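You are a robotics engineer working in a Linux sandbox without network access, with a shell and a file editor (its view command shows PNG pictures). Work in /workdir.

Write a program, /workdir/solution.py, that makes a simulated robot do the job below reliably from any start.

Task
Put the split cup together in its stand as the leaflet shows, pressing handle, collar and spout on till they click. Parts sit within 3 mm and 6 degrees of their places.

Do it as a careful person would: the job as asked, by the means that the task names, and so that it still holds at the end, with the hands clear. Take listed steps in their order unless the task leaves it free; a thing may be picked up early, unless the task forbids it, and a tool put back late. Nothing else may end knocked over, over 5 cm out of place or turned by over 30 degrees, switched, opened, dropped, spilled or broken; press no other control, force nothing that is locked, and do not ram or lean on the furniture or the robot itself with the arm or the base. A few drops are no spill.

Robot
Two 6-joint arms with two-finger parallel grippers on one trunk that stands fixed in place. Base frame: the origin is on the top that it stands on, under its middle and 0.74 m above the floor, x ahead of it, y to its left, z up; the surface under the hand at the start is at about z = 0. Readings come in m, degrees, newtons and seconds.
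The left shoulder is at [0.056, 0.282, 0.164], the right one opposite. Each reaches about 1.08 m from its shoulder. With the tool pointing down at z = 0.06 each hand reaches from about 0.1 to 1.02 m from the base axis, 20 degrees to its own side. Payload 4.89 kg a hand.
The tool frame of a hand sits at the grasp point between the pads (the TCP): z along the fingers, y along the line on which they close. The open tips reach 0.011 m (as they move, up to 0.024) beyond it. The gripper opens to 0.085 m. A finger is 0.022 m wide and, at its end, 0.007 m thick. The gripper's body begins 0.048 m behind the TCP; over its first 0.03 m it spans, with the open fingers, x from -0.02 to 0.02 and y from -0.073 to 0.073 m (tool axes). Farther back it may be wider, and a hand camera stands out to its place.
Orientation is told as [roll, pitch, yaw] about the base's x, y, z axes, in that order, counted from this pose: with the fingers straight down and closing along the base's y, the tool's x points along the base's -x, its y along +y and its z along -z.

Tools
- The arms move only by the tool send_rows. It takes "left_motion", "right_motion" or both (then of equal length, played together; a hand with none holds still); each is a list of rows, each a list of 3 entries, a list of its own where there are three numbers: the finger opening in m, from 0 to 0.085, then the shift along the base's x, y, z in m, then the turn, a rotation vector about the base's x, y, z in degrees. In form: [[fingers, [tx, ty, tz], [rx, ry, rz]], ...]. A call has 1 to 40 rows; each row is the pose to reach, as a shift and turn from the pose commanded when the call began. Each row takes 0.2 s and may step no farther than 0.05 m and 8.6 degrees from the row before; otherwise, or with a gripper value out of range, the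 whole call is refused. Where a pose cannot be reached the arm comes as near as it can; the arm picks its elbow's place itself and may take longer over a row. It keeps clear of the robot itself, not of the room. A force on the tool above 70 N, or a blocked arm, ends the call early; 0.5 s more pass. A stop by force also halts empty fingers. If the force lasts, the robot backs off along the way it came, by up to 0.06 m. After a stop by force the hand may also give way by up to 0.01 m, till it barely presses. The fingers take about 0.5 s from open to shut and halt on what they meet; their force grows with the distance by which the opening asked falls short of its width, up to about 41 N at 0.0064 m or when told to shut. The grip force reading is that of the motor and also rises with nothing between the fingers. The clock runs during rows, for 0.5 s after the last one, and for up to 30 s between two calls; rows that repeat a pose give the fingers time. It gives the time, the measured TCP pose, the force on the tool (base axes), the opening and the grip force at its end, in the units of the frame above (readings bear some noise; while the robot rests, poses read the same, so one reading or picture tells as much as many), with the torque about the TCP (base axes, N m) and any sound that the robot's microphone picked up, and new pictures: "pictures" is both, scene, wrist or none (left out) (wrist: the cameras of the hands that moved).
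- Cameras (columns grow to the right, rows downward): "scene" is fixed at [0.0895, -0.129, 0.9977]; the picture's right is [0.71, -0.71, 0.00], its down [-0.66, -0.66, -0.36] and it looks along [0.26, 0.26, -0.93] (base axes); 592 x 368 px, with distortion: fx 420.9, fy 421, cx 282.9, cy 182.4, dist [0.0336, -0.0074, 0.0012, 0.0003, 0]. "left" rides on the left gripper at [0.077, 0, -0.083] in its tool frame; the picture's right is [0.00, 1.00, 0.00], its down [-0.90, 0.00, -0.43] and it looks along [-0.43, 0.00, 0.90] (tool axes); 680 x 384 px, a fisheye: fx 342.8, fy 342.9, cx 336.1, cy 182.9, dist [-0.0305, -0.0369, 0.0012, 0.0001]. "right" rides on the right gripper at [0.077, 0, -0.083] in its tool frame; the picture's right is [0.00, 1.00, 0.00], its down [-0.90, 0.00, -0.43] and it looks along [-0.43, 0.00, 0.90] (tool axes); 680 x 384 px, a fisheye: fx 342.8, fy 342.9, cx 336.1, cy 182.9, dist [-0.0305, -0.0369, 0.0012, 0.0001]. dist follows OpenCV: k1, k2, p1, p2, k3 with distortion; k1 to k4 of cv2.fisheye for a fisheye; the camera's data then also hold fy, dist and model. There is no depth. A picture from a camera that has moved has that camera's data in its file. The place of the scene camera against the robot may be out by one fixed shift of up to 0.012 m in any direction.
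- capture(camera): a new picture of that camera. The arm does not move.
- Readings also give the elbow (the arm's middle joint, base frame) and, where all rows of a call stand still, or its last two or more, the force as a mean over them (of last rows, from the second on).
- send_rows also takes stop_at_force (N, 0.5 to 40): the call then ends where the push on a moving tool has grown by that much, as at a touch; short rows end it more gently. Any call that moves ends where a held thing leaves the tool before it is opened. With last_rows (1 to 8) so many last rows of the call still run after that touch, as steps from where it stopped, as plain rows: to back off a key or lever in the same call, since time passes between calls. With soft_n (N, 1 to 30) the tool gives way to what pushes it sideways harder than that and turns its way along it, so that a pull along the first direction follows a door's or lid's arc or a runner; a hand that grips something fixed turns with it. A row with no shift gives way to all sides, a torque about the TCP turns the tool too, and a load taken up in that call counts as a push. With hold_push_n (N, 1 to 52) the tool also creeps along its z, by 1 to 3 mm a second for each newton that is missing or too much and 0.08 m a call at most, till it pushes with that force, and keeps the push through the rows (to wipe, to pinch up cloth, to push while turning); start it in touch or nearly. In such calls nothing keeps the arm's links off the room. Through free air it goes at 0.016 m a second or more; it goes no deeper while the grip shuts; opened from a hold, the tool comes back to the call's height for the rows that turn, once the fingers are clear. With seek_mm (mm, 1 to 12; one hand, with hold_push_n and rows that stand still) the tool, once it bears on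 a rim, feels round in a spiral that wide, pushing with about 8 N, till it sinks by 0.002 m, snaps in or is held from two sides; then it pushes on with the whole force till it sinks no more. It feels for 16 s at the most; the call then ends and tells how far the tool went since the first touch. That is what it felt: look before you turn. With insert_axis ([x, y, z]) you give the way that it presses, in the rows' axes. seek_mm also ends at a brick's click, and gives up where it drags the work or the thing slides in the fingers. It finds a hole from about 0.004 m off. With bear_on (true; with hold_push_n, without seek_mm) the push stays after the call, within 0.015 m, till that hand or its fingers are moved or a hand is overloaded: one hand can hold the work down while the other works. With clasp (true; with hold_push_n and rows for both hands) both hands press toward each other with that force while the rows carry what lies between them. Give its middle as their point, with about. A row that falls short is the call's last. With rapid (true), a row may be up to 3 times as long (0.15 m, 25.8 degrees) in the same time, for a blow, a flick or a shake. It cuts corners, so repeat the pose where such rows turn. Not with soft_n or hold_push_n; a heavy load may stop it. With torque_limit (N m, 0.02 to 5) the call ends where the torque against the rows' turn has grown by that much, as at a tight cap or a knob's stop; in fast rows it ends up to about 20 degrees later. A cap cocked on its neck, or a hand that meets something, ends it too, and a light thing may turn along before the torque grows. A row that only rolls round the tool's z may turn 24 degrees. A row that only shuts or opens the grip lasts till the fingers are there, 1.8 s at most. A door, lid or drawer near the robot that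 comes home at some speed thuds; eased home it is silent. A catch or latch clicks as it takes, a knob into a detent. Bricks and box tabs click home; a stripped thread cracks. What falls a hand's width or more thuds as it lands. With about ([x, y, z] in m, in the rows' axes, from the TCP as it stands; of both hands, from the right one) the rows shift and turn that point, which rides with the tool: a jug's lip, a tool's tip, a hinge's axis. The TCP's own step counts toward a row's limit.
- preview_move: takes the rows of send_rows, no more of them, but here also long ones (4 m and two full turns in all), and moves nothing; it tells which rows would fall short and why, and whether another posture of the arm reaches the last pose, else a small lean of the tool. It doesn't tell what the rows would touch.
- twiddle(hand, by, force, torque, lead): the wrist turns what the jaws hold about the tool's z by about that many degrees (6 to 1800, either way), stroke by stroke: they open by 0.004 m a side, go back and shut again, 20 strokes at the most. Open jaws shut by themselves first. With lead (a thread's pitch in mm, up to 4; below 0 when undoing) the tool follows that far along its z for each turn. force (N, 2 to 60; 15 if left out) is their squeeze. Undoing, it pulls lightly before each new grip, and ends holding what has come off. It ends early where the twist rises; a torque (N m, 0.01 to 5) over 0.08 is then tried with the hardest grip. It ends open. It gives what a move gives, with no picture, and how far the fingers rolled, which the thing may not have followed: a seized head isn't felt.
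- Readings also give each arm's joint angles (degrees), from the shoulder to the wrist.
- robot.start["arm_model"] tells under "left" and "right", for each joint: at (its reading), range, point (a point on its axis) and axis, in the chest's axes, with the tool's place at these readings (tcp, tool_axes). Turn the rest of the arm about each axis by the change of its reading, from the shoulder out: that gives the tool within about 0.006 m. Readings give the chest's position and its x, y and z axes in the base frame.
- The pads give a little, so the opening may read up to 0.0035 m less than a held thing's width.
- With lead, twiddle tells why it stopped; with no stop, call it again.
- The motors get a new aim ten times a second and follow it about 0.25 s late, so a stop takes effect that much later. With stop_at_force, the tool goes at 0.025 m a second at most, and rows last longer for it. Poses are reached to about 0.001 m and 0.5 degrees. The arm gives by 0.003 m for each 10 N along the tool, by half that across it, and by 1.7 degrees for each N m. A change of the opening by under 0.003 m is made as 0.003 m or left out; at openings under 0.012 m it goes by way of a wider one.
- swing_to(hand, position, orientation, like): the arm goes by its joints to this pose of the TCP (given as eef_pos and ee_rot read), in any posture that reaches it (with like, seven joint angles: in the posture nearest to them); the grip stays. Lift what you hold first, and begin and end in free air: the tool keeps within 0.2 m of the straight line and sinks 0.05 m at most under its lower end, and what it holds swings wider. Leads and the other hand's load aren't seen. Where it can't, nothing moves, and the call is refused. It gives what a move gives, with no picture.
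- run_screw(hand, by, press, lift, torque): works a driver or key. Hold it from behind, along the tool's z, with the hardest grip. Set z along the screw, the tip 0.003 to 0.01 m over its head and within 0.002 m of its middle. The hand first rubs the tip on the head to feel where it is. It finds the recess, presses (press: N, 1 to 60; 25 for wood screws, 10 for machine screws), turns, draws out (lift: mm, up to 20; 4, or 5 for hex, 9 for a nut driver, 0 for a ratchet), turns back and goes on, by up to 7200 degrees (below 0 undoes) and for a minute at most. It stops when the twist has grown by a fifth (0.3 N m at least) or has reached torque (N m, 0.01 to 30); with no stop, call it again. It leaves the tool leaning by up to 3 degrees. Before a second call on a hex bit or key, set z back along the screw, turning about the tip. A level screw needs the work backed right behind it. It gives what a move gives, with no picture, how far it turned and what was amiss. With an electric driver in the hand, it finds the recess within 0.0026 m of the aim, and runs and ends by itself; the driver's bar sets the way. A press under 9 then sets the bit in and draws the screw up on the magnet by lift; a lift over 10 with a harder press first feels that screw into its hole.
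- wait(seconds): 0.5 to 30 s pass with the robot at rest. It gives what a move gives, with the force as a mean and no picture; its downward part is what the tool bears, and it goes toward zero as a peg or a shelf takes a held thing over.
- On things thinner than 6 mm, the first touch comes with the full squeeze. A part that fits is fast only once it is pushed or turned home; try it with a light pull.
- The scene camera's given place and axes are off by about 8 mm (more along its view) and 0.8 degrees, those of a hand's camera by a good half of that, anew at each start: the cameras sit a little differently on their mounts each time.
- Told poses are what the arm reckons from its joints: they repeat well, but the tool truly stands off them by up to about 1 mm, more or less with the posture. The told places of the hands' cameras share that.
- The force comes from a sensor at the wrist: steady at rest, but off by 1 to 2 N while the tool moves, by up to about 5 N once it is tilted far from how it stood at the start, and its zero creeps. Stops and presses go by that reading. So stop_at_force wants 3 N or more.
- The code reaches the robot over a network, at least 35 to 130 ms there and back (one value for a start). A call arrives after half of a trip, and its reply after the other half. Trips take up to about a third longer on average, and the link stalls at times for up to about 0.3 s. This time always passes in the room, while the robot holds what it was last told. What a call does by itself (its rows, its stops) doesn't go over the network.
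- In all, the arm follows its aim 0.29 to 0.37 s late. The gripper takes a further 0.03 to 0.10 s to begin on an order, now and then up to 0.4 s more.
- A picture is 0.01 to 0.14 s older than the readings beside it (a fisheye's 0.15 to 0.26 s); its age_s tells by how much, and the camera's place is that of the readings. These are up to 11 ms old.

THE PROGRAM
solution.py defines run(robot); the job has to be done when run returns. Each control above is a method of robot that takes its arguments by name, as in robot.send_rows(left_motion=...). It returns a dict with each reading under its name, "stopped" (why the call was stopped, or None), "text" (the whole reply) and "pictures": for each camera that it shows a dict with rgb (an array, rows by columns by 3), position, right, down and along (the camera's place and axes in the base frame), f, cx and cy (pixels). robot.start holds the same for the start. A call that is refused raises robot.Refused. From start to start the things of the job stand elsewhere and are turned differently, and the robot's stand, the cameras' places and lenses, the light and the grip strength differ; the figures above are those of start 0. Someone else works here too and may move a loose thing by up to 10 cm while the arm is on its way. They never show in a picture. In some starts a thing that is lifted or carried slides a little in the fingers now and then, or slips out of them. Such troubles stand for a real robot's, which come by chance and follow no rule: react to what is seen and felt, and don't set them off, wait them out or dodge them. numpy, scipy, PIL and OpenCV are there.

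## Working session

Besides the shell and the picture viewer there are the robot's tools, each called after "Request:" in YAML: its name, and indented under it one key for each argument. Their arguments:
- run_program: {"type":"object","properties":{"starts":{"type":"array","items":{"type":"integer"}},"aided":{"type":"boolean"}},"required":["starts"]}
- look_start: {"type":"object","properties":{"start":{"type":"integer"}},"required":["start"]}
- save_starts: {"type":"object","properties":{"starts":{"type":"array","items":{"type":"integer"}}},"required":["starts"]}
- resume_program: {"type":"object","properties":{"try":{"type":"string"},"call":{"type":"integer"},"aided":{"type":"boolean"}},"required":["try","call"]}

Start 0 reads:
time_s: 0.0
left_eef_pos: [0.5869, 0.2704, 0.27]
left_ee_rot: [0.0, 0.0, 0.0]
left_ft_force: [0.0, 0.0, 0.0]
left_ft_torque: [0.0, 0.0, 0.0]
left_finger_gap: 0.0852
left_grasp_force: 0.0
left_joint angles: [1.7, 6.2, 0.0, 94.7, 100.9, 90.0, 1.6]
left_elbow: [0.1059, 0.4121, 0.5869]
right_eef_pos: [0.5188, -0.2137, 0.3236]
right_ee_rot: [0.0, 0.0, 0.0]
right_ft_force: [0.0, 0.0, 0.0]
right_ft_torque: [0.0, 0.0, 0.0]
right_finger_gap: 0.0852
right_grasp_force: 0.2
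right_joint angles: [8.8, -0.9, 0.0, 94.3, 93.4, 90.0, 8.7]
right_elbow: [0.053, -0.414, 0.5889]
chest position: [-0.0001, -0.0, 0.164]
chest axes: [[1.0, 0.0, 0.0], [0.0, 1.0, 0.0], [0.0, 0.0, 1.0]]
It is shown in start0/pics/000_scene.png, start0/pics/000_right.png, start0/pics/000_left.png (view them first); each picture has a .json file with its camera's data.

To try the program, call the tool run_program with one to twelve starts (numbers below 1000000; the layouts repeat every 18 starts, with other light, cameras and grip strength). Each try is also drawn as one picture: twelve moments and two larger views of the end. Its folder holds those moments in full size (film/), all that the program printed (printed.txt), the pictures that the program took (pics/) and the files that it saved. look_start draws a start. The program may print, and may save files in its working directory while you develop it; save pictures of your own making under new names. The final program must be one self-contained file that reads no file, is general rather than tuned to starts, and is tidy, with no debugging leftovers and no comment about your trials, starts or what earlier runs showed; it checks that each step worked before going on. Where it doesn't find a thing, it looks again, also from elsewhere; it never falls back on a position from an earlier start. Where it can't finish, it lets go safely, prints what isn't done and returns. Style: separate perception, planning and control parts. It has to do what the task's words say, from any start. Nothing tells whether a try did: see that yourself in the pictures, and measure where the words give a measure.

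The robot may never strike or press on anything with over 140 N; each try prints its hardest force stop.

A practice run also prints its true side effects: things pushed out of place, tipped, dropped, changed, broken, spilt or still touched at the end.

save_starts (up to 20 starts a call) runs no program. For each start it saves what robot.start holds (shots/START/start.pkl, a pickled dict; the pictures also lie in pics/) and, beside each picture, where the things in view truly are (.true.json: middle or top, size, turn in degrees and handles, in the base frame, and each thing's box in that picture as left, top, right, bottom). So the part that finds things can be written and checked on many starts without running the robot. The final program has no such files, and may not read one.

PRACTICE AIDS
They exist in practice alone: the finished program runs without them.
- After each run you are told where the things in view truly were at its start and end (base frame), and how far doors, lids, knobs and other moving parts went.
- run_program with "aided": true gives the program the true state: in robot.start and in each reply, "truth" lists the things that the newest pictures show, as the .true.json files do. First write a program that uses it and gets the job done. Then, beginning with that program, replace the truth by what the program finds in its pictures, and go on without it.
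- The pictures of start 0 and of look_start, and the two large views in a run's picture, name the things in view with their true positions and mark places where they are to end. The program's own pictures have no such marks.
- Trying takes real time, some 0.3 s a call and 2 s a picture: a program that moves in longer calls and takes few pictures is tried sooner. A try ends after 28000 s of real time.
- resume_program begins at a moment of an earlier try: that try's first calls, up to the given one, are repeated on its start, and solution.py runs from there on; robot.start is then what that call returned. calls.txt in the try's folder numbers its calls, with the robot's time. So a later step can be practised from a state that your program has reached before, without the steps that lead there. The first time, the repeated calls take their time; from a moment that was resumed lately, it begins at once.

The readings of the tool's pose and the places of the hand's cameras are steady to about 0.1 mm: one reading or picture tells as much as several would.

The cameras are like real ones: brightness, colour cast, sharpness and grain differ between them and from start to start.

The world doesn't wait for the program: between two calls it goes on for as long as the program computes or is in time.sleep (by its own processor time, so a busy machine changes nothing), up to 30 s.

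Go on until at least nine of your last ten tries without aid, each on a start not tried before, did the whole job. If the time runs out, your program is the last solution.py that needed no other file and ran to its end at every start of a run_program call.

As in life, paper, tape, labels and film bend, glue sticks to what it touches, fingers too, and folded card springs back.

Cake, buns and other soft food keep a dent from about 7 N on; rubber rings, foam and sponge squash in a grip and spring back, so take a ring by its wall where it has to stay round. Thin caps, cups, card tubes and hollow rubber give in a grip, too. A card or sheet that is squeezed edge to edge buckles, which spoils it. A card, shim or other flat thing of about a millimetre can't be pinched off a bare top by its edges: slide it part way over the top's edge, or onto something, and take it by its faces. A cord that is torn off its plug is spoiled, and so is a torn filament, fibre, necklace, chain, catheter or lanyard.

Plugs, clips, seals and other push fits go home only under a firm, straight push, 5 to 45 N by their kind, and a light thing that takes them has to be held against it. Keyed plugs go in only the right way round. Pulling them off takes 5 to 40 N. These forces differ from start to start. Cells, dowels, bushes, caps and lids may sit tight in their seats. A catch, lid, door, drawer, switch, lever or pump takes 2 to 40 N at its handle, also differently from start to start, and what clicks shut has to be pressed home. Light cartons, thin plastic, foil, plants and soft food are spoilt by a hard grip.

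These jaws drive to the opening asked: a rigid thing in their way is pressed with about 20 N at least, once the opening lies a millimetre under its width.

```bash
cd /workdir; ls -laR . | head -50; cat start0/pics/*.json; nproc; free -g; python3 -c "import numpy, scipy, cv2, PIL; print(numpy.__version__, scipy.__version__, cv2.__version__, PIL.__version__)"; python3 --version
```

```text
.:
total 16
drwxr-xr-x  4 agent agent 4096 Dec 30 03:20 .
drwxr-xr-x 22 root  root  4096 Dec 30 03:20 ..
drwxr-xr-x  2 agent agent 4096 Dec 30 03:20 pics
drwxr-xr-x  3 agent agent 4096 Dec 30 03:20 start0

./pics:
total 8
drwxr-xr-x 2 agent agent 4096 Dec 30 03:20 .
drwxr-xr-x 4 agent agent 4096 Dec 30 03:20 ..

./start0:
total 12
drwxr-xr-x 3 agent agent 4096 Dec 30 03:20 .
drwxr-xr-x 4 agent agent 4096 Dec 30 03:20 ..
drwxr-xr-x 2 agent agent 4096 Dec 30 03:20 pics

./start0/pics:
total 1144
drwxr-xr-x 2 agent agent   4096 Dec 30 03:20 .
drwxr-xr-x 3 agent agent   4096 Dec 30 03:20 ..
-rw-r--r-- 1 agent agent    274 Jan  1  1970 000_left.json
-rw-r--r-- 1 agent agent 378836 Jan  1  1970 000_left.png
-rw-r--r-- 1 agent agent    274 Jan  1  1970 000_right.json
-rw-r--r-- 1 agent agent 407529 Jan  1  1970 000_right.png
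-rw-r--r-- 1 agent agent    276 Jan  1  1970 000_scene.json
-rw-r--r-- 1 agent agent 356769 Jan  1  1970 000_scene.png
{"position": [0.5111, 0.2707, 0.3531], "right": [-0.0001, 1.0, -0.0013], "down": [0.9024, 0.0006, 0.4309], "along": [0.4309, -0.0011, -0.9024], "f": 342.8, "cx": 336.1, "cy": 182.9, "fy": 342.9, "dist": [-0.0305, -0.0369, 0.0012, 0.0001], "model": "fisheye", "age_s": 0.204}{"position": [0.4424, -0.2136, 0.4064], "right": [-0.001, 1.0, -0.0009], "down": [0.9024, 0.0013, 0.4309], "along": [0.4309, -0.0004, -0.9024], "f": 342.8, "cx": 336.1, "cy": 182.9, "fy": 342.9, "dist": [-0.0305, -0.0369, 0.0012, 0.0001], "model": "fisheye", "age_s": 0.163}{"position": [0.0895, -0.129, 0.9977], "right": [0.7068, -0.7074, 0.0], "down": [-0.6592, -0.6586, -0.3629], "along": [0.2567, 0.2565, -0.9318], "f": 420.9, "cx": 282.9, "cy": 182.4, "fy": 421.0, "dist": [0.0336, -0.0074, 0.0012, 0.0003, 0], "model": "radial", "age_s": 0.028}2
               total        used        free      shared  buff/cache   available
Mem:               3           0           3           0           0           3
Swap:              0           0           0
2.3.5 1.16.1 4.12.0 12.3.0
Python 3.13.15
```

View /workdir/start0/pics/000_scene.png

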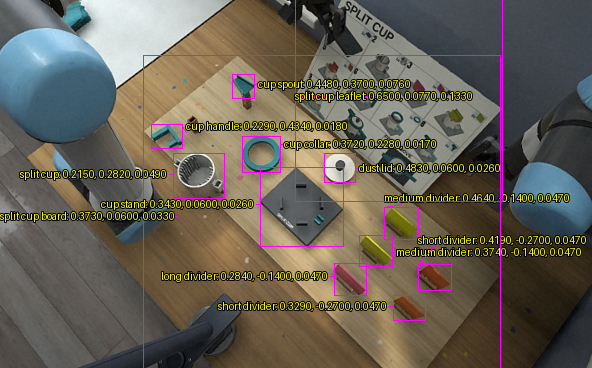

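View /workdir/start0/pics/000_right.png

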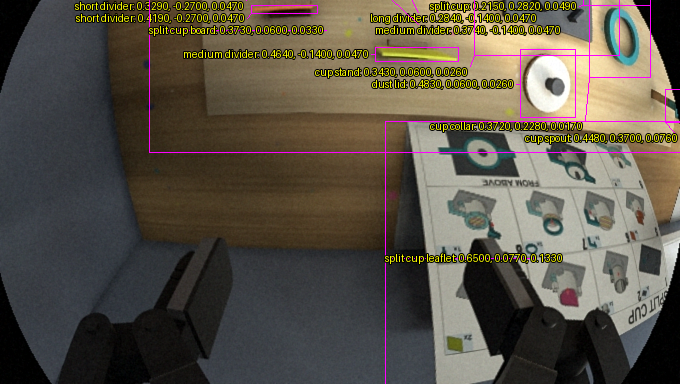

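View /workdir/start0/pics/000_left.png

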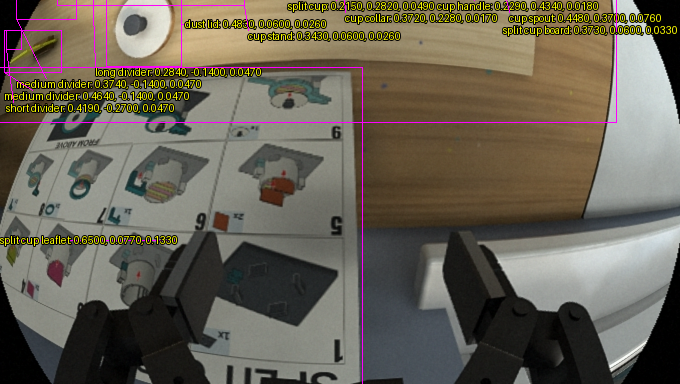

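Request:
save_starts:
  starts: [0,1,2,3,4,5,6,7,8,9,10,11,12,13,14,15,16,17]

```text
shots/0: start.pkl, pics/000_scene.true.json, pics/000_right.true.json, pics/000_left.true.json
shots/1: start.pkl, pics/000_scene.true.json, pics/000_right.true.json, pics/000_left.true.json
shots/2: start.pkl, pics/000_scene.true.json, pics/000_right.true.json, pics/000_left.true.json
shots/3: start.pkl, pics/000_scene.true.json, pics/000_right.true.json, pics/000_left.true.json
shots/4: start.pkl, pics/000_scene.true.json, pics/000_right.true.json, pics/000_left.true.json
shots/5: start.pkl, pics/000_scene.true.json, pics/000_right.true.json, pics/000_left.true.json
shots/6: start.pkl, pics/000_scene.true.json, pics/000_right.true.json, pics/000_left.true.json
shots/7: start.pkl, pics/000_scene.true.json, pics/000_right.true.json, pics/000_left.true.json
shots/8: start.pkl, pics/000_scene.true.json, pics/000_right.true.json, pics/000_left.true.json
shots/9: start.pkl, pics/000_scene.true.json, pics/000_right.true.json, pics/000_left.true.json
shots/10: start.pkl, pics/000_scene.true.json, pics/000_right.true.json, pics/000_left.true.json
shots/11: start.pkl, pics/000_scene.true.json, pics/000_right.true.json, pics/000_left.true.json
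shots/12: start.pkl, pics/000_scene.true.json, pics/000_right.true.json, pics/000_left.true.json
shots/13: start.pkl, pics/000_scene.true.json, pics/000_right.true.json, pics/000_left.true.json
shots/14: start.pkl, pics/000_scene.true.json, pics/000_right.true.json, pics/000_left.true.json
shots/15: start.pkl, pics/000_scene.true.json, pics/000_right.true.json, pics/000_left.true.json
shots/16: start.pkl, pics/000_scene.true.json, pics/000_right.true.json, pics/000_left.true.json
shots/17: start.pkl, pics/000_scene.true.json, pics/000_right.true.json, pics/000_left.true.json
```

```bash
cd /workdir; ls -la shots/0 shots/0/pics; cat shots/0/pics/000_scene.true.json; python3 -c "
import pickle
d=pickle.load(open('shots/0/start.pkl','rb'))
for k,v in d.items():
    if k=='pictures':
        for c,p in v.items():
            print(c,{a:(b if a!='rgb' else b.shape) for a,b in p.items()})
    else: print(k,':',v)
"
```

```text
shots/0:
total 2188
drwxr-xr-x  3 agent agent    4096 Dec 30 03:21 .
drwxr-xr-x 20 agent agent    4096 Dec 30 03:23 ..
drwxr-xr-x  2 agent agent    4096 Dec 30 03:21 pics
-rw-r--r--  1 agent agent 2225207 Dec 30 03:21 start.pkl

shots/0/pics:
total 1148
drwxr-xr-x 2 agent agent   4096 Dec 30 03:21 .
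drwxr-xr-x 3 agent agent   4096 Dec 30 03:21 ..
-rw-r--r-- 1 agent agent    274 Jan  1  1970 000_left.json
-rw-r--r-- 1 agent agent 374487 Jan  1  1970 000_left.png
-rw-r--r-- 1 agent agent   2225 Jan  1  1970 000_left.true.json
-rw-r--r-- 1 agent agent    274 Jan  1  1970 000_right.json
-rw-r--r-- 1 agent agent 412168 Jan  1  1970 000_right.png
-rw-r--r-- 1 agent agent   2230 Jan  1  1970 000_right.true.json
-rw-r--r-- 1 agent agent    276 Jan  1  1970 000_scene.json
-rw-r--r-- 1 agent agent 349132 Jan  1  1970 000_scene.png
-rw-r--r-- 1 agent agent   2264 Jan  1  1970 000_scene.true.json
{"time_s": 0.0, "things": [{"name": "split cup", "centre": [0.215, 0.282, 0.049], "size": [0.128, 0.087, 0.08], "yaw": -74.0, "tilt": 0, "foot_top_z": [0.009, 0.089], "box": [173, 153, 224, 198]}, {"name": "long divider", "centre": [0.284, -0.14, 0.047], "size": [0.078, 0.003, 0.075], "yaw": -90.0, "tilt": 2, "foot_top_z": [0.009, 0.084], "box": [334, 263, 366, 295]}, {"name": "medium divider", "centre": [0.374, -0.14, 0.047], "size": [0.073, 0.003, 0.075], "yaw": -90.0, "tilt": 2, "foot_top_z": [0.009, 0.084], "box": [359, 235, 392, 266]}, {"name": "medium divider", "centre": [0.464, -0.14, 0.047], "size": [0.073, 0.003, 0.075], "yaw": -90.0, "tilt": 2, "foot_top_z": [0.009, 0.084], "box": [384, 207, 418, 239]}, {"name": "short divider", "centre": [0.329, -0.27, 0.047], "size": [0.056, 0.003, 0.075], "yaw": -90.0, "tilt": 2, "foot_top_z": [0.009, 0.084], "box": [393, 295, 425, 320]}, {"name": "short divider", "centre": [0.419, -0.27, 0.047], "size": [0.056, 0.003, 0.075], "yaw": -90.0, "tilt": 2, "foot_top_z": [0.009, 0.084], "box": [418, 264, 451, 290]}, {"name": "dust lid", "centre": [0.483, 0.06, 0.026], "size": [0.078, 0.078, 0.032], "yaw": -90.0, "tilt": 0, "foot_top_z": [0.01, 0.042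], "box": [324, 153, 355, 182]}, {"name": "cup handle", "centre": [0.229, 0.434, 0.018], "size": [0.063, 0.018, 0.056], "yaw": 81.0, "tilt": 90, "foot_top_z": [0.009, 0.027], "box": [151, 124, 182, 148]}, {"name": "cup collar", "centre": [0.372, 0.228, 0.017], "size": [0.096, 0.096, 0.016], "yaw": 16.0, "tilt": 0, "foot_top_z": [0.009, 0.025], "box": [242, 136, 280, 172]}, {"name": "cup spout", "centre": [0.448, 0.37, 0.076], "size": [0.048, 0.038, 0.07], "yaw": -90.0, "tilt": 0, "foot_top_z": [0.041, 0.111], "box": [232, 74, 254, 98]}, {"name": "split cup leaflet", "centre": [0.65, 0.077, 0.133], "size": [0.42, 0.193, 0.265], "yaw": -90.0, "tilt": 0, "foot_top_z": [0.0, 0.265], "box": [295, -7, 502, 201]}, {"name": "split cup board", "centre": [0.373, 0.06, 0.033], "size": [0.88, 0.34, 0.065], "yaw": -90.0, "tilt": 0, "foot_top_z": [0.0, 0.065], "box": [143, 55, 500, 378]}, {"name": "cup stand", "centre": [0.343, 0.06, 0.026], "size": [0.16, 0.13, 0.034], "yaw": -90.0, "tilt": 0, "foot_top_z": [0.009, 0.043], "box": [260, 167, 343, 246]}]}stopped : None
text : time_s: 0.0
left_eef_pos: [0.5869, 0.2704, 0.27]
left_ee_rot: [0.0, 0.0, 0.0]
left_ft_force: [0.0, 0.0, 0.0]
left_ft_torque: [0.0, 0.0, 0.0]
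left_finger_gap: 0.0852
left_grasp_force: 0.0
left_joint angles: [1.7, 6.2, 0.0, 94.7, 100.9, 90.0, 1.6]
left_elbow: [0.1059, 0.4121, 0.5869]
right_eef_pos: [0.5188, -0.2137, 0.3236]
right_ee_rot: [0.0, 0.0, 0.0]
right_ft_force: [0.0, 0.0, 0.0]
right_ft_torque: [0.0, 0.0, 0.0]
right_finger_gap: 0.0852
right_grasp_force: 0.2
right_joint angles: [8.8, -0.9, 0.0, 94.3, 93.4, 90.0, 8.7]
right_elbow: [0.053, -0.414, 0.5889]
chest position: [-0.0001, -0.0, 0.164]
chest axes: [[1.0, 0.0, 0.0], [0.0, 1.0, 0.0], [0.0, 0.0, 1.0]]
time_s : 0.0
left_eef_pos : [0.5869, 0.2704, 0.27]
left_ee_rot : [0.0, 0.0, 0.0]
left_ft_force : [0.0, 0.0, 0.0]
left_ft_torque : [0.0, 0.0, 0.0]
left_finger_gap : 0.0852
left_grasp_force : 0.0
left_joint angles : [1.7, 6.2, 0.0, 94.7, 100.9, 90.0, 1.6]
left_elbow : [0.1059, 0.4121, 0.5869]
right_eef_pos : [0.5188, -0.2137, 0.3236]
right_ee_rot : [0.0, 0.0, 0.0]
right_ft_force : [0.0, 0.0, 0.0]
right_ft_torque : [0.0, 0.0, 0.0]
right_finger_gap : 0.0852
right_grasp_force : 0.2
right_joint angles : [8.8, -0.9, 0.0, 94.3, 93.4, 90.0, 8.7]
right_elbow : [0.053, -0.414, 0.5889]
chest position : [-0.0001, -0.0, 0.164]
chest axes : [[1.0, 0.0, 0.0], [0.0, 1.0, 0.0], [0.0, 0.0, 1.0]]
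scene {'position': array([ 0.0895, -0.129 ,  0.9977]), 'right': array([ 0.7068, -0.7074,  0.    ]), 'down': array([-0.6592, -0.6586, -0.3629]), 'along': array([ 0.2567,  0.2565, -0.9318]), 'f': 420.9, 'cx': 282.9, 'cy': 182.4, 'fy': 421.0, 'dist': array([ 0.0336, -0.0074,  0.0012,  0.0003,  0.    ]), 'model': 'radial', 'age_s': 0.028, 'rgb': (368, 592, 3)}
right {'position': array([ 0.4424, -0.2136,  0.4064]), 'right': array([-1.e-03,  1.e+00, -9.e-04]), 'down': array([0.9024, 0.0013, 0.4309]), 'along': array([ 4.309e-01, -4.000e-04, -9.024e-01]), 'f': 342.8, 'cx': 336.1, 'cy': 182.9, 'fy': 342.9, 'dist': array([-0.0305, -0.0369,  0.0012,  0.0001]), 'model': 'fisheye', 'age_s': 0.163, 'rgb': (384, 680, 3)}
left {'position': array([0.5111, 0.2707, 0.3531]), 'right': array([-1.0e-04,  1.0e+00, -1.3e-03]), 'down': array([9.024e-01, 6.000e-04, 4.309e-01]), 'along': array([ 0.4309, -0.0011, -0.9024]), 'f': 342.8, 'cx': 336.1, 'cy': 182.9, 'fy': 342.9, 'dist': array([-0.0305, -0.0369,  0.0012,  0.0001]), 'model': 'fisheye', 'age_s': 0.204, 'rgb': (384, 680, 3)}
arm_model : {'left': {'at': [1.65, 6.23, 0.0, 94.71, 100.95, 89.96, 1.62], 'range': [[-170.0, 170.0], [-95.0, 112.0], [0.0, 0.0], [2.0, 164.0], [-66.0, 273.0], [-170.0, 170.0], [-175.0, 175.0]], 'point': [[0.06, 0.42, 0.0], [0.056, 0.2821, 0.0], [0.056, 0.2821, 0.0], [0.1059, 0.4117, 0.4225], [0.4906, 0.4006, 0.3481], [0.4869, 0.2736, 0.3481], [0.5869, 0.2707, 0.2481]], 'axis': [[0.0, 0.0, -1.0], [0.0288, 0.9996, 0.0], [0.0, 0.0, 0.0], [0.0288, 0.9996, 0.0], [-0.0288, -0.9996, 0.0], [0.9996, -0.0288, 0.0001], [-0.0001, 0.0008, 1.0]], 'slides': [False, False, False, False, False, False, False], 'tcp': [0.5869, 0.2706, 0.1061], 'tool_axes': [[-1.0, 0.0006, -0.0001], [0.0006, 1.0, -0.0008], [0.0001, -0.0008, -1.0]]}, 'right':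 {'at': [8.76, -0.87, 0.0, 94.3, 93.42, 90.01, 8.75], 'range': [[-170.0, 170.0], [-95.0, 112.0], [0.0, 0.0], [2.0, 164.0], [-66.0, 273.0], [-170.0, 170.0], [-175.0, 175.0]], 'point': [[0.06, -0.42, 0.0], [0.039, -0.2836, 0.0], [0.039, -0.2836, 0.0], [0.0526, -0.4141, 0.425], [0.4393, -0.3545, 0.4016], [0.4199, -0.2289, 0.4016], [0.5188, -0.2137, 0.3015]], 'axis': [[0.0, 0.0, 1.0], [-0.1523, 0.9883, 0.0], [0.0, 0.0, 0.0], [-0.1523, 0.9883, 0.0], [0.1523, -0.9883, 0.0], [-0.9883, -0.1523, 0.0002], [-0.0002, -0.0002, -1.0]], 'slides': [False, False, False, False, False, False, False], 'tcp': [0.5187, -0.2138, 0.1595], 'tool_axes': [[-1.0, -0.0002, 0.0002], [-0.0002, 1.0, -0.0002], [-0.0002, -0.0002, -1.0]]}}
```

```bash
cd /workdir; mkdir -p dev; cat > dev/mont.py <<'E'
import pickle,cv2,numpy as np,json
def sheet(ids,cam,name,cols=3):
    ims=[]
    for i in ids:
        d=pickle.load(open(f'shots/{i}/start.pkl','rb'))
        im=d['pictures'][cam]['rgb'][:,:,::-1].copy()
        cv2.putText(im,str(i),(5,25),0,0.9,(0,255,255),2)
        ims.append(im)
    rows=[np.hstack(ims[k:k+cols]) for k in range(0,len(ims),cols)]
    cv2.imwrite(name,np.vstack(rows))
sheet(range(0,9),'scene','dev/s0.png')
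sheet(range(9,18),'scene','dev/s1.png')
for i in range(18):
    t=json.load(open(f'shots/{i}/pics/000_scene.true.json'))
    d=pickle.load(open(f'shots/{i}/start.pkl','rb'))
    print('---',i,d['left_eef_pos'],d['right_eef_pos'],d['pictures']['scene']['position'], d['chest position'])
    for x in t['things']: print('  ',x['name'],x['centre'],x['size'],x['yaw'],x['tilt'],x['foot_top_z'])
E
python3 dev/mont.py
```

```text
--- 0 [0.5869, 0.2704, 0.27] [0.5188, -0.2137, 0.3236] [ 0.0895 -0.129   0.9977] [-0.0001, -0.0, 0.164]
   split cup [0.215, 0.282, 0.049] [0.128, 0.087, 0.08] -74.0 0 [0.009, 0.089]
   long divider [0.284, -0.14, 0.047] [0.078, 0.003, 0.075] -90.0 2 [0.009, 0.084]
   medium divider [0.374, -0.14, 0.047] [0.073, 0.003, 0.075] -90.0 2 [0.009, 0.084]
   medium divider [0.464, -0.14, 0.047] [0.073, 0.003, 0.075] -90.0 2 [0.009, 0.084]
   short divider [0.329, -0.27, 0.047] [0.056, 0.003, 0.075] -90.0 2 [0.009, 0.084]
   short divider [0.419, -0.27, 0.047] [0.056, 0.003, 0.075] -90.0 2 [0.009, 0.084]
   dust lid [0.483, 0.06, 0.026] [0.078, 0.078, 0.032] -90.0 0 [0.01, 0.042]
   cup handle [0.229, 0.434, 0.018] [0.063, 0.018, 0.056] 81.0 90 [0.009, 0.027]
   cup collar [0.372, 0.228, 0.017] [0.096, 0.096, 0.016] 16.0 0 [0.009, 0.025]
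   cup spout [0.448, 0.37, 0.076] [0.048, 0.038, 0.07] -90.0 0 [0.041, 0.111]
   split cup leaflet [0.65, 0.077, 0.133] [0.42, 0.193, 0.265] -90.0 0 [0.0, 0.265]
   split cup board [0.373, 0.06, 0.033] [0.88, 0.34, 0.065] -90.0 0 [0.0, 0.065]
   cup stand [0.343, 0.06, 0.026] [0.16, 0.13, 0.034] -90.0 0 [0.009, 0.043]
--- 1 [0.4935, 0.2668, 0.2708] [0.5438, -0.137, 0.3311] [0.1452 0.0487 1.0092] [0.0001, 0.0001, 0.1639]
   split cup [0.223, 0.222, 0.049] [0.128, 0.087, 0.08] -158.0 0 [0.009, 0.089]
   long divider [0.284, -0.14, 0.047] [0.078, 0.003, 0.075] -90.0 2 [0.009, 0.084]
   medium divider [0.374, -0.14, 0.047] [0.073, 0.003, 0.075] -90.0 2 [0.009, 0.084]
   medium divider [0.464, -0.14, 0.047] [0.073, 0.003, 0.075] -90.0 2 [0.009, 0.084]
   short divider [0.329, -0.27, 0.047] [0.056, 0.003, 0.075] -90.0 2 [0.009, 0.084]
   short divider [0.419, -0.27, 0.047] [0.056, 0.003, 0.075] -90.0 2 [0.009, 0.084]
   dust lid [0.483, 0.06, 0.026] [0.078, 0.078, 0.032] -90.0 0 [0.01, 0.042]
   cup handle [0.22, 0.344, 0.018] [0.063, 0.018, 0.056] -79.0 90 [0.009, 0.027]
   cup collar [0.405, 0.262, 0.017] [0.096, 0.096, 0.016] -29.0 0 [0.009, 0.025]
   cup spout [0.448, 0.37, 0.076] [0.048, 0.038, 0.07] -90.0 0 [0.041, 0.111]
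   split cup leaflet [0.652, 0.06, 0.133] [0.42, 0.193, 0.265] -90.0 0 [0.0, 0.265]
   split cup board [0.373, 0.06, 0.033] [0.88, 0.34, 0.065] -90.0 0 [0.0, 0.065]
   cup stand [0.343, 0.06, 0.026] [0.16, 0.13, 0.034] -90.0 0 [0.009, 0.043]
--- 2 [0.5441, 0.1365, 0.3139] [0.5004, -0.2539, 0.2932] [ 0.0828 -0.1953  1.0005] [-0.0, -0.0, 0.1642]
   split cup [0.177, 0.181, 0.046] [0.128, 0.087, 0.08] -38.0 8 [-0.005, 0.096]
   long divider [0.284, -0.19, 0.047] [0.078, 0.003, 0.075] -90.0 2 [0.009, 0.084]
   medium divider [0.374, -0.19, 0.047] [0.073, 0.003, 0.075] -90.0 2 [0.009, 0.084]
   medium divider [0.464, -0.19, 0.047] [0.073, 0.003, 0.075] -90.0 2 [0.009, 0.084]
   short divider [0.329, -0.32, 0.047] [0.056, 0.003, 0.075] -90.0 2 [0.009, 0.084]
   short divider [0.419, -0.32, 0.047] [0.056, 0.003, 0.075] -90.0 2 [0.009, 0.084]
   dust lid [0.483, 0.01, 0.026] [0.078, 0.078, 0.032] -90.0 0 [0.01, 0.042]
   cup handle [0.234, 0.351, 0.018] [0.063, 0.018, 0.056] 23.0 90 [0.009, 0.027]
   cup collar [0.406, 0.157, 0.017] [0.096, 0.096, 0.016] -86.0 0 [0.009, 0.025]
   cup spout [0.448, 0.32, 0.076] [0.048, 0.038, 0.07] -90.0 0 [0.041, 0.111]
   split cup leaflet [0.651, -0.003, 0.133] [0.42, 0.193, 0.265] -90.0 0 [0.0, 0.265]
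   split cup board [0.373, 0.01, 0.033] [0.88, 0.34, 0.065] -90.0 0 [0.0, 0.065]
   cup stand [0.343, 0.01, 0.026] [0.16, 0.13, 0.034] -90.0 0 [0.009, 0.043]
--- 3 [0.5385, 0.1579, 0.3311] [0.5392, -0.2903, 0.3015] [ 0.1252 -0.0538  1.0605] [-0.0001, -0.0, 0.164]
   split cup [0.183, 0.215, 0.046] [0.128, 0.087, 0.08] 29.0 9 [-0.006, 0.098]
   long divider [0.284, -0.19, 0.047] [0.078, 0.003, 0.075] -90.0 2 [0.009, 0.084]
   medium divider [0.374, -0.19, 0.047] [0.073, 0.003, 0.075] -90.0 2 [0.009, 0.084]
   medium divider [0.464, -0.19, 0.047] [0.073, 0.003, 0.075] -90.0 2 [0.009, 0.084]
   short divider [0.329, -0.32, 0.047] [0.056, 0.003, 0.075] -90.0 2 [0.009, 0.084]
   short divider [0.419, -0.32, 0.047] [0.056, 0.003, 0.075] -90.0 2 [0.009, 0.084]
   dust lid [0.483, 0.01, 0.026] [0.078, 0.078, 0.032] -90.0 0 [0.01, 0.042]
   cup handle [0.306, 0.395, 0.018] [0.063, 0.018, 0.056] 77.0 90 [0.009, 0.027]
   cup collar [0.427, 0.214, 0.017] [0.096, 0.096, 0.016] 50.0 0 [0.009, 0.025]
   cup spout [0.448, 0.32, 0.076] [0.048, 0.038, 0.07] -90.0 0 [0.041, 0.111]
   split cup leaflet [0.652, 0.042, 0.133] [0.42, 0.193, 0.265] -90.0 0 [0.0, 0.265]
   split cup board [0.373, 0.01, 0.033] [0.88, 0.34, 0.065] -90.0 0 [0.0, 0.065]
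   cup stand [0.343, 0.01, 0.026] [0.16, 0.13, 0.034] -90.0 0 [0.009, 0.043]
--- 4 [0.5848, 0.2828, 0.3016] [0.6285, -0.2253, 0.2711] [0.0098 0.027  1.0191] [-0.0001, 0.0, 0.1639]
   split cup [0.199, 0.219, 0.049] [0.128, 0.087, 0.08] 171.0 0 [0.009, 0.089]
   long divider [0.234, -0.14, 0.047] [0.078, 0.003, 0.075] -90.0 2 [0.009, 0.084]
   medium divider [0.324, -0.14, 0.047] [0.073, 0.003, 0.075] -90.0 2 [0.009, 0.084]
   medium divider [0.414, -0.14, 0.047] [0.073, 0.003, 0.075] -90.0 2 [0.009, 0.084]
   short divider [0.279, -0.27, 0.047] [0.056, 0.003, 0.075] -90.0 2 [0.009, 0.084]
   short divider [0.369, -0.27, 0.047] [0.056, 0.003, 0.075] -90.0 2 [0.009, 0.084]
   dust lid [0.433, 0.06, 0.026] [0.078, 0.078, 0.032] -90.0 0 [0.01, 0.042]
   cup handle [0.225, 0.311, 0.018] [0.063, 0.018, 0.056] 3.0 90 [0.009, 0.027]
   cup collar [0.414, 0.266, 0.017] [0.096, 0.096, 0.016] -9.0 0 [0.009, 0.025]
   cup spout [0.398, 0.37, 0.076] [0.048, 0.038, 0.07] -90.0 0 [0.041, 0.111]
   split cup leaflet [0.6, 0.072, 0.133] [0.42, 0.193, 0.265] -90.0 0 [0.0, 0.265]
--- 5 [0.4869, 0.2791, 0.3315] [0.5437, -0.1377, 0.3503] [0.0938 0.0452 1.0065] [0.0001, 0.0002, 0.1641]
   split cup [0.221, 0.234, 0.049] [0.128, 0.087, 0.08] -39.0 0 [0.009, 0.089]
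   long divider [0.234, -0.14, 0.047] [0.078, 0.003, 0.075] -90.0 2 [0.009, 0.084]
   medium divider [0.324, -0.14, 0.047] [0.073, 0.003, 0.075] -90.0 2 [0.009, 0.084]
   medium divider [0.414, -0.14, 0.047] [0.073, 0.003, 0.075] -90.0 2 [0.009, 0.084]
   short divider [0.279, -0.27, 0.047] [0.056, 0.003, 0.075] -90.0 2 [0.009, 0.084]
   short divider [0.369, -0.27, 0.047] [0.056, 0.003, 0.075] -90.0 2 [0.009, 0.084]
   dust lid [0.433, 0.06, 0.026] [0.078, 0.078, 0.032] -90.0 0 [0.01, 0.042]
   cup handle [0.209, 0.348, 0.018] [0.063, 0.018, 0.056] 12.0 90 [0.009, 0.027]
   cup collar [0.41, 0.222, 0.017] [0.096, 0.096, 0.016] 36.0 0 [0.009, 0.025]
   cup spout [0.398, 0.37, 0.076] [0.048, 0.038, 0.07] -90.0 0 [0.041, 0.111]
   split cup leaflet [0.598, 0.06, 0.133] [0.42, 0.193, 0.265] -90.0 0 [0.0, 0.265]
   split cup board [0.323, 0.06, 0.033] [0.88, 0.34, 0.065] -90.0 0 [0.0, 0.065]
   cup stand [0.293, 0.06, 0.026] [0.16, 0.13, 0.034] -90.0 0 [0.009, 0.043]
--- 6 [0.5005, 0.2534, 0.3042] [0.5288, -0.1879, 0.2906] [ 0.0602 -0.1946  0.946 ] [-0.0, 0.0001, 0.164]
   split cup [0.253, 0.259, 0.049] [0.128, 0.087, 0.08] 177.0 0 [0.009, 0.089]
   long divider [0.284, -0.14, 0.047] [0.078, 0.003, 0.075] -90.0 2 [0.009, 0.084]
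   medium divider [0.374, -0.14, 0.047] [0.073, 0.003, 0.075] -90.0 2 [0.009, 0.084]
   medium divider [0.464, -0.14, 0.047] [0.073, 0.003, 0.075] -90.0 2 [0.009, 0.084]
   short divider [0.329, -0.27, 0.047] [0.056, 0.003, 0.075] -90.0 2 [0.009, 0.084]
   short divider [0.419, -0.27, 0.047] [0.056, 0.003, 0.075] -90.0 2 [0.009, 0.084]
   dust lid [0.483, 0.06, 0.026] [0.078, 0.078, 0.032] -90.0 0 [0.01, 0.042]
   cup handle [0.195, 0.149, 0.018] [0.063, 0.018, 0.056] 51.0 90 [0.009, 0.027]
   cup collar [0.433, 0.272, 0.017] [0.096, 0.096, 0.016] 150.0 0 [0.009, 0.025]
   cup spout [0.448, 0.37, 0.076] [0.048, 0.038, 0.07] -90.0 0 [0.041, 0.111]
   split cup leaflet [0.648, 0.06, 0.133] [0.42, 0.193, 0.265] -90.0 0 [0.0, 0.265]
   split cup board [0.373, 0.06, 0.033] [0.88, 0.34, 0.065] -90.0 0 [0.0, 0.065]
   cup stand [0.343, 0.06, 0.026] [0.16, 0.13, 0.034] -90.0 0 [0.009, 0.043]
--- 7 [0.5554, 0.0804, 0.3158] [0.4859, -0.4113, 0.3307] [ 0.0778 -0.04    1.0553] [-0.0, 0.0, 0.1638]
   split cup [0.178, 0.159, 0.049] [0.128, 0.087, 0.08] -101.0 0 [0.009, 0.089]
   long divider [0.235, -0.24, 0.047] [0.078, 0.003, 0.075] -90.0 2 [0.009, 0.084]
   medium divider [0.325, -0.24, 0.047] [0.073, 0.003, 0.075] -90.0 2 [0.009, 0.084]
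   medium divider [0.415, -0.24, 0.047] [0.073, 0.003, 0.075] -90.0 2 [0.009, 0.084]
   short divider [0.28, -0.37, 0.047] [0.056, 0.003, 0.075] -90.0 2 [0.009, 0.084]
   short divider [0.37, -0.37, 0.047] [0.056, 0.003, 0.075] -90.0 2 [0.009, 0.084]
   dust lid [0.437, -0.14, 0.025] [0.078, 0.078, 0.032] 94.0 0 [0.009, 0.041]
   cup handle [0.286, 0.215, 0.018] [0.063, 0.018, 0.056] 161.0 90 [0.009, 0.027]
   cup collar [0.41, 0.135, 0.017] [0.096, 0.096, 0.016] 100.0 0 [0.009, 0.025]
   cup spout [0.398, 0.27, 0.076] [0.048, 0.038, 0.07] -90.0 0 [0.041, 0.111]
   split cup leaflet [0.598, -0.04, 0.133] [0.42, 0.193, 0.265] -90.0 0 [0.0, 0.265]
   split cup board [0.323, -0.04, 0.033] [0.88, 0.34, 0.065] -90.0 0 [0.0, 0.065]
   cup stand [0.293, -0.04, 0.026] [0.16, 0.13, 0.034] -90.0 0 [0.009, 0.043]
--- 8 [0.5742, 0.3505, 0.3068] [0.5465, -0.1269, 0.2608] [ 0.0344 -0.0564  1.0139] [-0.0, -0.0002, 0.1641]
   split cup [0.304, 0.463, 0.049] [0.128, 0.087, 0.08] -170.0 0 [0.009, 0.089]
   long divider [0.284, -0.14, 0.047] [0.078, 0.003, 0.075] -90.0 2 [0.009, 0.084]
   medium divider [0.374, -0.14, 0.047] [0.073, 0.003, 0.075] -90.0 2 [0.009, 0.084]
   medium divider [0.464, -0.14, 0.047] [0.073, 0.003, 0.075] -90.0 2 [0.009, 0.084]
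   short divider [0.329, -0.27, 0.047] [0.056, 0.003, 0.075] -90.0 2 [0.009, 0.084]
   short divider [0.419, -0.27, 0.047] [0.056, 0.003, 0.075] -90.0 2 [0.009, 0.084]
   dust lid [0.483, 0.06, 0.026] [0.078, 0.078, 0.032] -90.0 0 [0.01, 0.042]
   cup handle [0.216, 0.216, 0.017] [0.063, 0.018, 0.056] -90.0 90 [0.006, 0.028]
   cup collar [0.435, 0.221, 0.017] [0.096, 0.096, 0.016] -16.0 0 [0.009, 0.025]
   cup spout [0.448, 0.37, 0.076] [0.048, 0.038, 0.07] -90.0 0 [0.041, 0.111]
   split cup leaflet [0.648, 0.06, 0.133] [0.42, 0.193, 0.265] -90.0 0 [0.0, 0.265]
   split cup board [0.373, 0.06, 0.033] [0.88, 0.34, 0.065] -90.0 0 [0.0, 0.065]
   cup stand [0.343, 0.06, 0.026] [0.16, 0.13, 0.034] -90.0 0 [0.009, 0.043]
--- 9 [0.5347, 0.1701, 0.2684] [0.5075, -0.2403, 0.2798] [ 0.0964 -0.126   1.0018] [0.0, 0.0001, 0.1642]
   split cup [0.181, 0.211, 0.046] [0.128, 0.087, 0.08] 6.0 9 [-0.004, 0.096]
   long divider [0.284, -0.19, 0.047] [0.078, 0.003, 0.075] -90.0 2 [0.009, 0.084]
   medium divider [0.374, -0.19, 0.047] [0.073, 0.003, 0.075] -90.0 2 [0.009, 0.084]
   medium divider [0.464, -0.19, 0.047] [0.073, 0.003, 0.075] -90.0 2 [0.009, 0.084]
   short divider [0.329, -0.32, 0.047] [0.056, 0.003, 0.075] -90.0 2 [0.009, 0.084]
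   short divider [0.419, -0.32, 0.047] [0.056, 0.003, 0.075] -90.0 2 [0.009, 0.084]
   dust lid [0.494, -0.083, 0.025] [0.078, 0.078, 0.032] -179.0 0 [0.009, 0.041]
   cup handle [0.229, 0.304, 0.018] [0.063, 0.018, 0.056] -158.0 90 [0.009, 0.027]
   cup collar [0.448, 0.195, 0.017] [0.096, 0.096, 0.016] -90.0 0 [0.009, 0.025]
   cup spout [0.448, 0.32, 0.076] [0.048, 0.038, 0.07] -90.0 0 [0.041, 0.111]
   split cup leaflet [0.648, 0.01, 0.133] [0.42, 0.193, 0.265] -90.0 0 [0.0, 0.265]
   split cup board [0.373, 0.01, 0.033] [0.88, 0.34, 0.065] -90.0 0 [0.0, 0.065]
   cup stand [0.343, 0.01, 0.026] [0.16, 0.13, 0.034] -90.0 0 [0.009, 0.043]
--- 10 [0.5901, 0.1971, 0.2839] [0.5961, -0.1747, 0.3371] [0.0147 0.7648 0.4515] [0.0001, -0.0002, 0.1641]
   split cup [0.267, 0.305, 0.049] [0.128, 0.087, 0.08] 168.0 0 [0.009, 0.089]
   long divider [0.284, -0.19, 0.047] [0.078, 0.003, 0.075] -90.0 2 [0.009, 0.084]
   medium divider [0.374, -0.19, 0.047] [0.073, 0.003, 0.075] -90.0 2 [0.009, 0.084]
   medium divider [0.464, -0.19, 0.047] [0.073, 0.003, 0.075] -90.0 2 [0.009, 0.084]
   short divider [0.329, -0.32, 0.047] [0.056, 0.003, 0.075] -90.0 2 [0.009, 0.084]
   short divider [0.419, -0.32, 0.047] [0.056, 0.003, 0.075] -90.0 2 [0.009, 0.084]
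   dust lid [0.483, 0.01, 0.026] [0.078, 0.078, 0.032] -90.0 0 [0.01, 0.042]
   cup handle [0.18, 0.218, 0.015] [0.063, 0.018, 0.056] 168.0 90 [0.0, 0.03]
   cup collar [0.475, 0.23, 0.017] [0.096, 0.096, 0.016] -16.0 0 [0.009, 0.025]
   cup spout [0.448, 0.32, 0.076] [0.048, 0.038, 0.07] -90.0 0 [0.041, 0.111]
   split cup leaflet [0.648, 0.01, 0.133] [0.42, 0.193, 0.265] -90.0 0 [0.0, 0.265]
   split cup board [0.373, 0.01, 0.033] [0.88, 0.34, 0.065] -90.0 0 [0.0, 0.065]
   cup stand [0.343, 0.01, 0.026] [0.16, 0.13, 0.034] -90.0 0 [0.009, 0.043]
--- 11 [0.5605, 0.3174, 0.3332] [0.5412, -0.1476, 0.3529] [ 0.022  -0.1367  0.9785] [0.0, -0.0002, 0.1641]
   split cup [0.281, 0.31, 0.049] [0.128, 0.087, 0.08] -93.0 0 [0.009, 0.089]
   long divider [0.234, -0.14, 0.047] [0.078, 0.003, 0.075] -90.0 2 [0.009, 0.084]
   medium divider [0.324, -0.14, 0.047] [0.073, 0.003, 0.075] -90.0 2 [0.009, 0.084]
   medium divider [0.414, -0.14, 0.047] [0.073, 0.003, 0.075] -90.0 2 [0.009, 0.084]
   short divider [0.279, -0.27, 0.047] [0.056, 0.003, 0.075] -90.0 2 [0.009, 0.084]
   short divider [0.369, -0.27, 0.047] [0.056, 0.003, 0.075] -90.0 2 [0.009, 0.084]
   dust lid [0.441, -0.035, 0.025] [0.078, 0.078, 0.032] 179.0 0 [0.009, 0.041]
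   cup handle [0.169, 0.286, 0.018] [0.063, 0.018, 0.056] 80.0 90 [0.009, 0.027]
   cup collar [0.408, 0.266, 0.017] [0.096, 0.096, 0.016] 17.0 0 [0.009, 0.025]
   cup spout [0.398, 0.37, 0.076] [0.048, 0.038, 0.07] -90.0 0 [0.041, 0.111]
   split cup leaflet [0.598, 0.06, 0.133] [0.42, 0.193, 0.265] -90.0 0 [0.0, 0.265]
--- 12 [0.5269, 0.1922, 0.3246] [0.5589, -0.2484, 0.2786] [0.1001 0.0226 1.0068] [0.0, -0.0002, 0.164]
   split cup [0.246, 0.289, 0.049] [0.128, 0.087, 0.08] -36.0 0 [0.009, 0.089]
   long divider [0.284, -0.19, 0.047] [0.078, 0.003, 0.075] -90.0 2 [0.009, 0.084]
   medium divider [0.374, -0.19, 0.047] [0.073, 0.003, 0.075] -90.0 2 [0.009, 0.084]
   medium divider [0.464, -0.19, 0.047] [0.073, 0.003, 0.075] -90.0 2 [0.009, 0.084]
   short divider [0.329, -0.32, 0.047] [0.056, 0.003, 0.075] -90.0 2 [0.009, 0.084]
   short divider [0.419, -0.32, 0.047] [0.056, 0.003, 0.075] -90.0 2 [0.009, 0.084]
   dust lid [0.487, -0.077, 0.025] [0.078, 0.078, 0.032] -7.0 0 [0.009, 0.041]
   cup handle [0.212, 0.117, 0.018] [0.063, 0.018, 0.056] -42.0 90 [0.009, 0.027]
   cup collar [0.425, 0.206, 0.017] [0.096, 0.096, 0.016] -163.0 0 [0.009, 0.025]
   cup spout [0.448, 0.32, 0.076] [0.048, 0.038, 0.07] -90.0 0 [0.041, 0.111]
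   split cup leaflet [0.648, 0.01, 0.133] [0.42, 0.193, 0.265] -90.0 0 [0.0, 0.265]
   split cup board [0.373, 0.01, 0.033] [0.88, 0.34, 0.065] -90.0 0 [0.0, 0.065]
   cup stand [0.343, 0.01, 0.026] [0.16, 0.13, 0.034] -90.0 0 [0.009, 0.043]
--- 13 [0.5473, 0.3329, 0.3212] [0.513, -0.2814, 0.2721] [ 0.0623 -0.0581  1.0708] [0.0001, -0.0001, 0.1639]
   split cup [0.134, 0.21, 0.046] [0.128, 0.087, 0.08] 101.0 9 [-0.002, 0.095]
   long divider [0.234, -0.14, 0.047] [0.078, 0.003, 0.075] -90.0 2 [0.009, 0.084]
   medium divider [0.324, -0.14, 0.047] [0.073, 0.003, 0.075] -90.0 2 [0.009, 0.084]
   medium divider [0.414, -0.14, 0.047] [0.073, 0.003, 0.075] -90.0 2 [0.009, 0.084]
   short divider [0.279, -0.27, 0.047] [0.056, 0.003, 0.075] -90.0 2 [0.009, 0.084]
   short divider [0.369, -0.27, 0.047] [0.056, 0.003, 0.075] -90.0 2 [0.009, 0.084]
   dust lid [0.433, 0.06, 0.026] [0.078, 0.078, 0.032] -90.0 0 [0.01, 0.042]
   cup handle [0.188, 0.429, 0.018] [0.063, 0.018, 0.056] -26.0 90 [0.009, 0.027]
   cup collar [0.328, 0.226, 0.017] [0.096, 0.096, 0.016] 132.0 0 [0.009, 0.025]
   cup spout [0.398, 0.37, 0.076] [0.048, 0.038, 0.07] -90.0 0 [0.041, 0.111]
   split cup leaflet [0.598, 0.06, 0.133] [0.42, 0.193, 0.265] -90.0 0 [0.0, 0.265]
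--- 14 [0.5434, 0.1389, 0.3276] [0.5119, -0.2291, 0.2745] [ 0.0803 -0.127   1.0299] [0.0, -0.0001, 0.1641]
   split cup [0.185, 0.159, 0.047] [0.128, 0.087, 0.08] -94.0 10 [-0.001, 0.094]
   long divider [0.284, -0.19, 0.047] [0.078, 0.003, 0.075] -90.0 2 [0.009, 0.084]
   medium divider [0.374, -0.19, 0.047] [0.073, 0.003, 0.075] -90.0 2 [0.009, 0.084]
   medium divider [0.464, -0.19, 0.047] [0.073, 0.003, 0.075] -90.0 2 [0.009, 0.084]
   short divider [0.329, -0.32, 0.047] [0.056, 0.003, 0.075] -90.0 2 [0.009, 0.084]
   short divider [0.419, -0.32, 0.047] [0.056, 0.003, 0.075] -90.0 2 [0.009, 0.084]
   dust lid [0.483, 0.01, 0.026] [0.078, 0.078, 0.032] -90.0 0 [0.01, 0.042]
   cup handle [0.224, 0.395, 0.018] [0.063, 0.018, 0.056] 69.0 90 [0.009, 0.027]
   cup collar [0.468, 0.177, 0.017] [0.096, 0.096, 0.016] -95.0 0 [0.009, 0.025]
   cup spout [0.448, 0.32, 0.076] [0.048, 0.038, 0.07] -90.0 0 [0.041, 0.111]
   split cup leaflet [0.648, 0.01, 0.133] [0.42, 0.193, 0.265] -90.0 0 [0.0, 0.265]
   split cup board [0.373, 0.01, 0.033] [0.88, 0.34, 0.065] -90.0 0 [0.0, 0.065]
   cup stand [0.343, 0.01, 0.026] [0.16, 0.13, 0.034] -90.0 0 [0.009, 0.043]
--- 15 [0.5881, 0.3799, 0.2699] [0.5133, -0.2818, 0.2699] [-0.0121  0.777   0.6194] [-0.0, -0.0, 0.1639]
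   split cup [0.208, 0.261, 0.049] [0.128, 0.087, 0.08] 10.0 0 [0.009, 0.089]
   long divider [0.234, -0.14, 0.047] [0.078, 0.003, 0.075] -90.0 2 [0.009, 0.084]
   medium divider [0.324, -0.14, 0.047] [0.073, 0.003, 0.075] -90.0 2 [0.009, 0.084]
   medium divider [0.414, -0.14, 0.047] [0.073, 0.003, 0.075] -90.0 2 [0.009, 0.084]
   short divider [0.279, -0.27, 0.047] [0.056, 0.003, 0.075] -90.0 2 [0.009, 0.084]
   short divider [0.369, -0.27, 0.047] [0.056, 0.003, 0.075] -90.0 2 [0.009, 0.084]
   dust lid [0.433, 0.06, 0.026] [0.078, 0.078, 0.032] -90.0 0 [0.01, 0.042]
   cup handle [0.167, 0.376, 0.018] [0.063, 0.018, 0.056] -4.0 90 [0.009, 0.027]
   cup collar [0.413, 0.271, 0.017] [0.096, 0.096, 0.016] -154.0 0 [0.009, 0.025]
   cup spout [0.398, 0.37, 0.076] [0.048, 0.038, 0.07] -90.0 0 [0.041, 0.111]
   split cup leaflet [0.598, 0.06, 0.133] [0.42, 0.193, 0.265] -90.0 0 [0.0, 0.265]
--- 16 [0.5169, 0.2952, 0.3337] [0.537, -0.1621, 0.3342] [0.0777 0.0267 1.0047] [-0.0001, -0.0, 0.164]
   split cup [0.192, 0.229, 0.049] [0.128, 0.087, 0.08] -51.0 0 [0.009, 0.089]
   long divider [0.234, -0.14, 0.047] [0.078, 0.003, 0.075] -90.0 2 [0.009, 0.084]
   medium divider [0.324, -0.14, 0.047] [0.073, 0.003, 0.075] -90.0 2 [0.009, 0.084]
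   medium divider [0.414, -0.14, 0.047] [0.073, 0.003, 0.075] -90.0 2 [0.009, 0.084]
   short divider [0.279, -0.27, 0.047] [0.056, 0.003, 0.075] -90.0 2 [0.009, 0.084]
   short divider [0.369, -0.27, 0.047] [0.056, 0.003, 0.075] -90.0 2 [0.009, 0.084]
   dust lid [0.433, 0.06, 0.026] [0.078, 0.078, 0.032] -90.0 0 [0.01, 0.042]
   cup handle [0.255, 0.376, 0.018] [0.063, 0.018, 0.056] -22.0 90 [0.009, 0.027]
   cup collar [0.39, 0.236, 0.017] [0.096, 0.096, 0.016] -48.0 0 [0.009, 0.025]
   cup spout [0.398, 0.37, 0.076] [0.048, 0.038, 0.07] -90.0 0 [0.041, 0.111]
   split cup leaflet [0.6, 0.058, 0.133] [0.42, 0.193, 0.265] -90.0 0 [0.0, 0.265]
   split cup board [0.323, 0.06, 0.033] [0.88, 0.34, 0.065] -90.0 0 [0.0, 0.065]
--- 17 [0.5355, 0.1676, 0.3482] [0.5123, -0.2279, 0.3466] [0.0932 0.7937 0.3432] [0.0001, 0.0001, 0.1639]
   split cup [0.215, 0.181, 0.049] [0.128, 0.087, 0.08] -141.0 0 [0.009, 0.089]
   long divider [0.284, -0.19, 0.047] [0.078, 0.003, 0.075] -90.0 2 [0.009, 0.084]
   medium divider [0.374, -0.19, 0.047] [0.073, 0.003, 0.075] -90.0 2 [0.009, 0.084]
   medium divider [0.464, -0.19, 0.047] [0.073, 0.003, 0.075] -90.0 2 [0.009, 0.084]
   short divider [0.329, -0.32, 0.047] [0.056, 0.003, 0.075] -90.0 2 [0.009, 0.084]
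   short divider [0.419, -0.32, 0.047] [0.056, 0.003, 0.075] -90.0 2 [0.009, 0.084]
   dust lid [0.483, 0.01, 0.026] [0.078, 0.078, 0.032] -90.0 0 [0.01, 0.042]
   cup handle [0.288, 0.298, 0.018] [0.063, 0.018, 0.056] 32.0 90 [0.009, 0.027]
   cup collar [0.456, 0.217, 0.017] [0.096, 0.096, 0.016] 39.0 0 [0.009, 0.025]
   cup spout [0.448, 0.32, 0.076] [0.048, 0.038, 0.07] -90.0 0 [0.041, 0.111]
   split cup leaflet [0.65, -0.054, 0.133] [0.42, 0.193, 0.265] -90.0 0 [0.0, 0.265]
   split cup board [0.373, 0.01, 0.033] [0.88, 0.34, 0.065] -90.0 0 [0.0, 0.065]
   cup stand [0.343, 0.01, 0.026] [0.16, 0.13, 0.034] -90.0 0 [0.009, 0.043]
```

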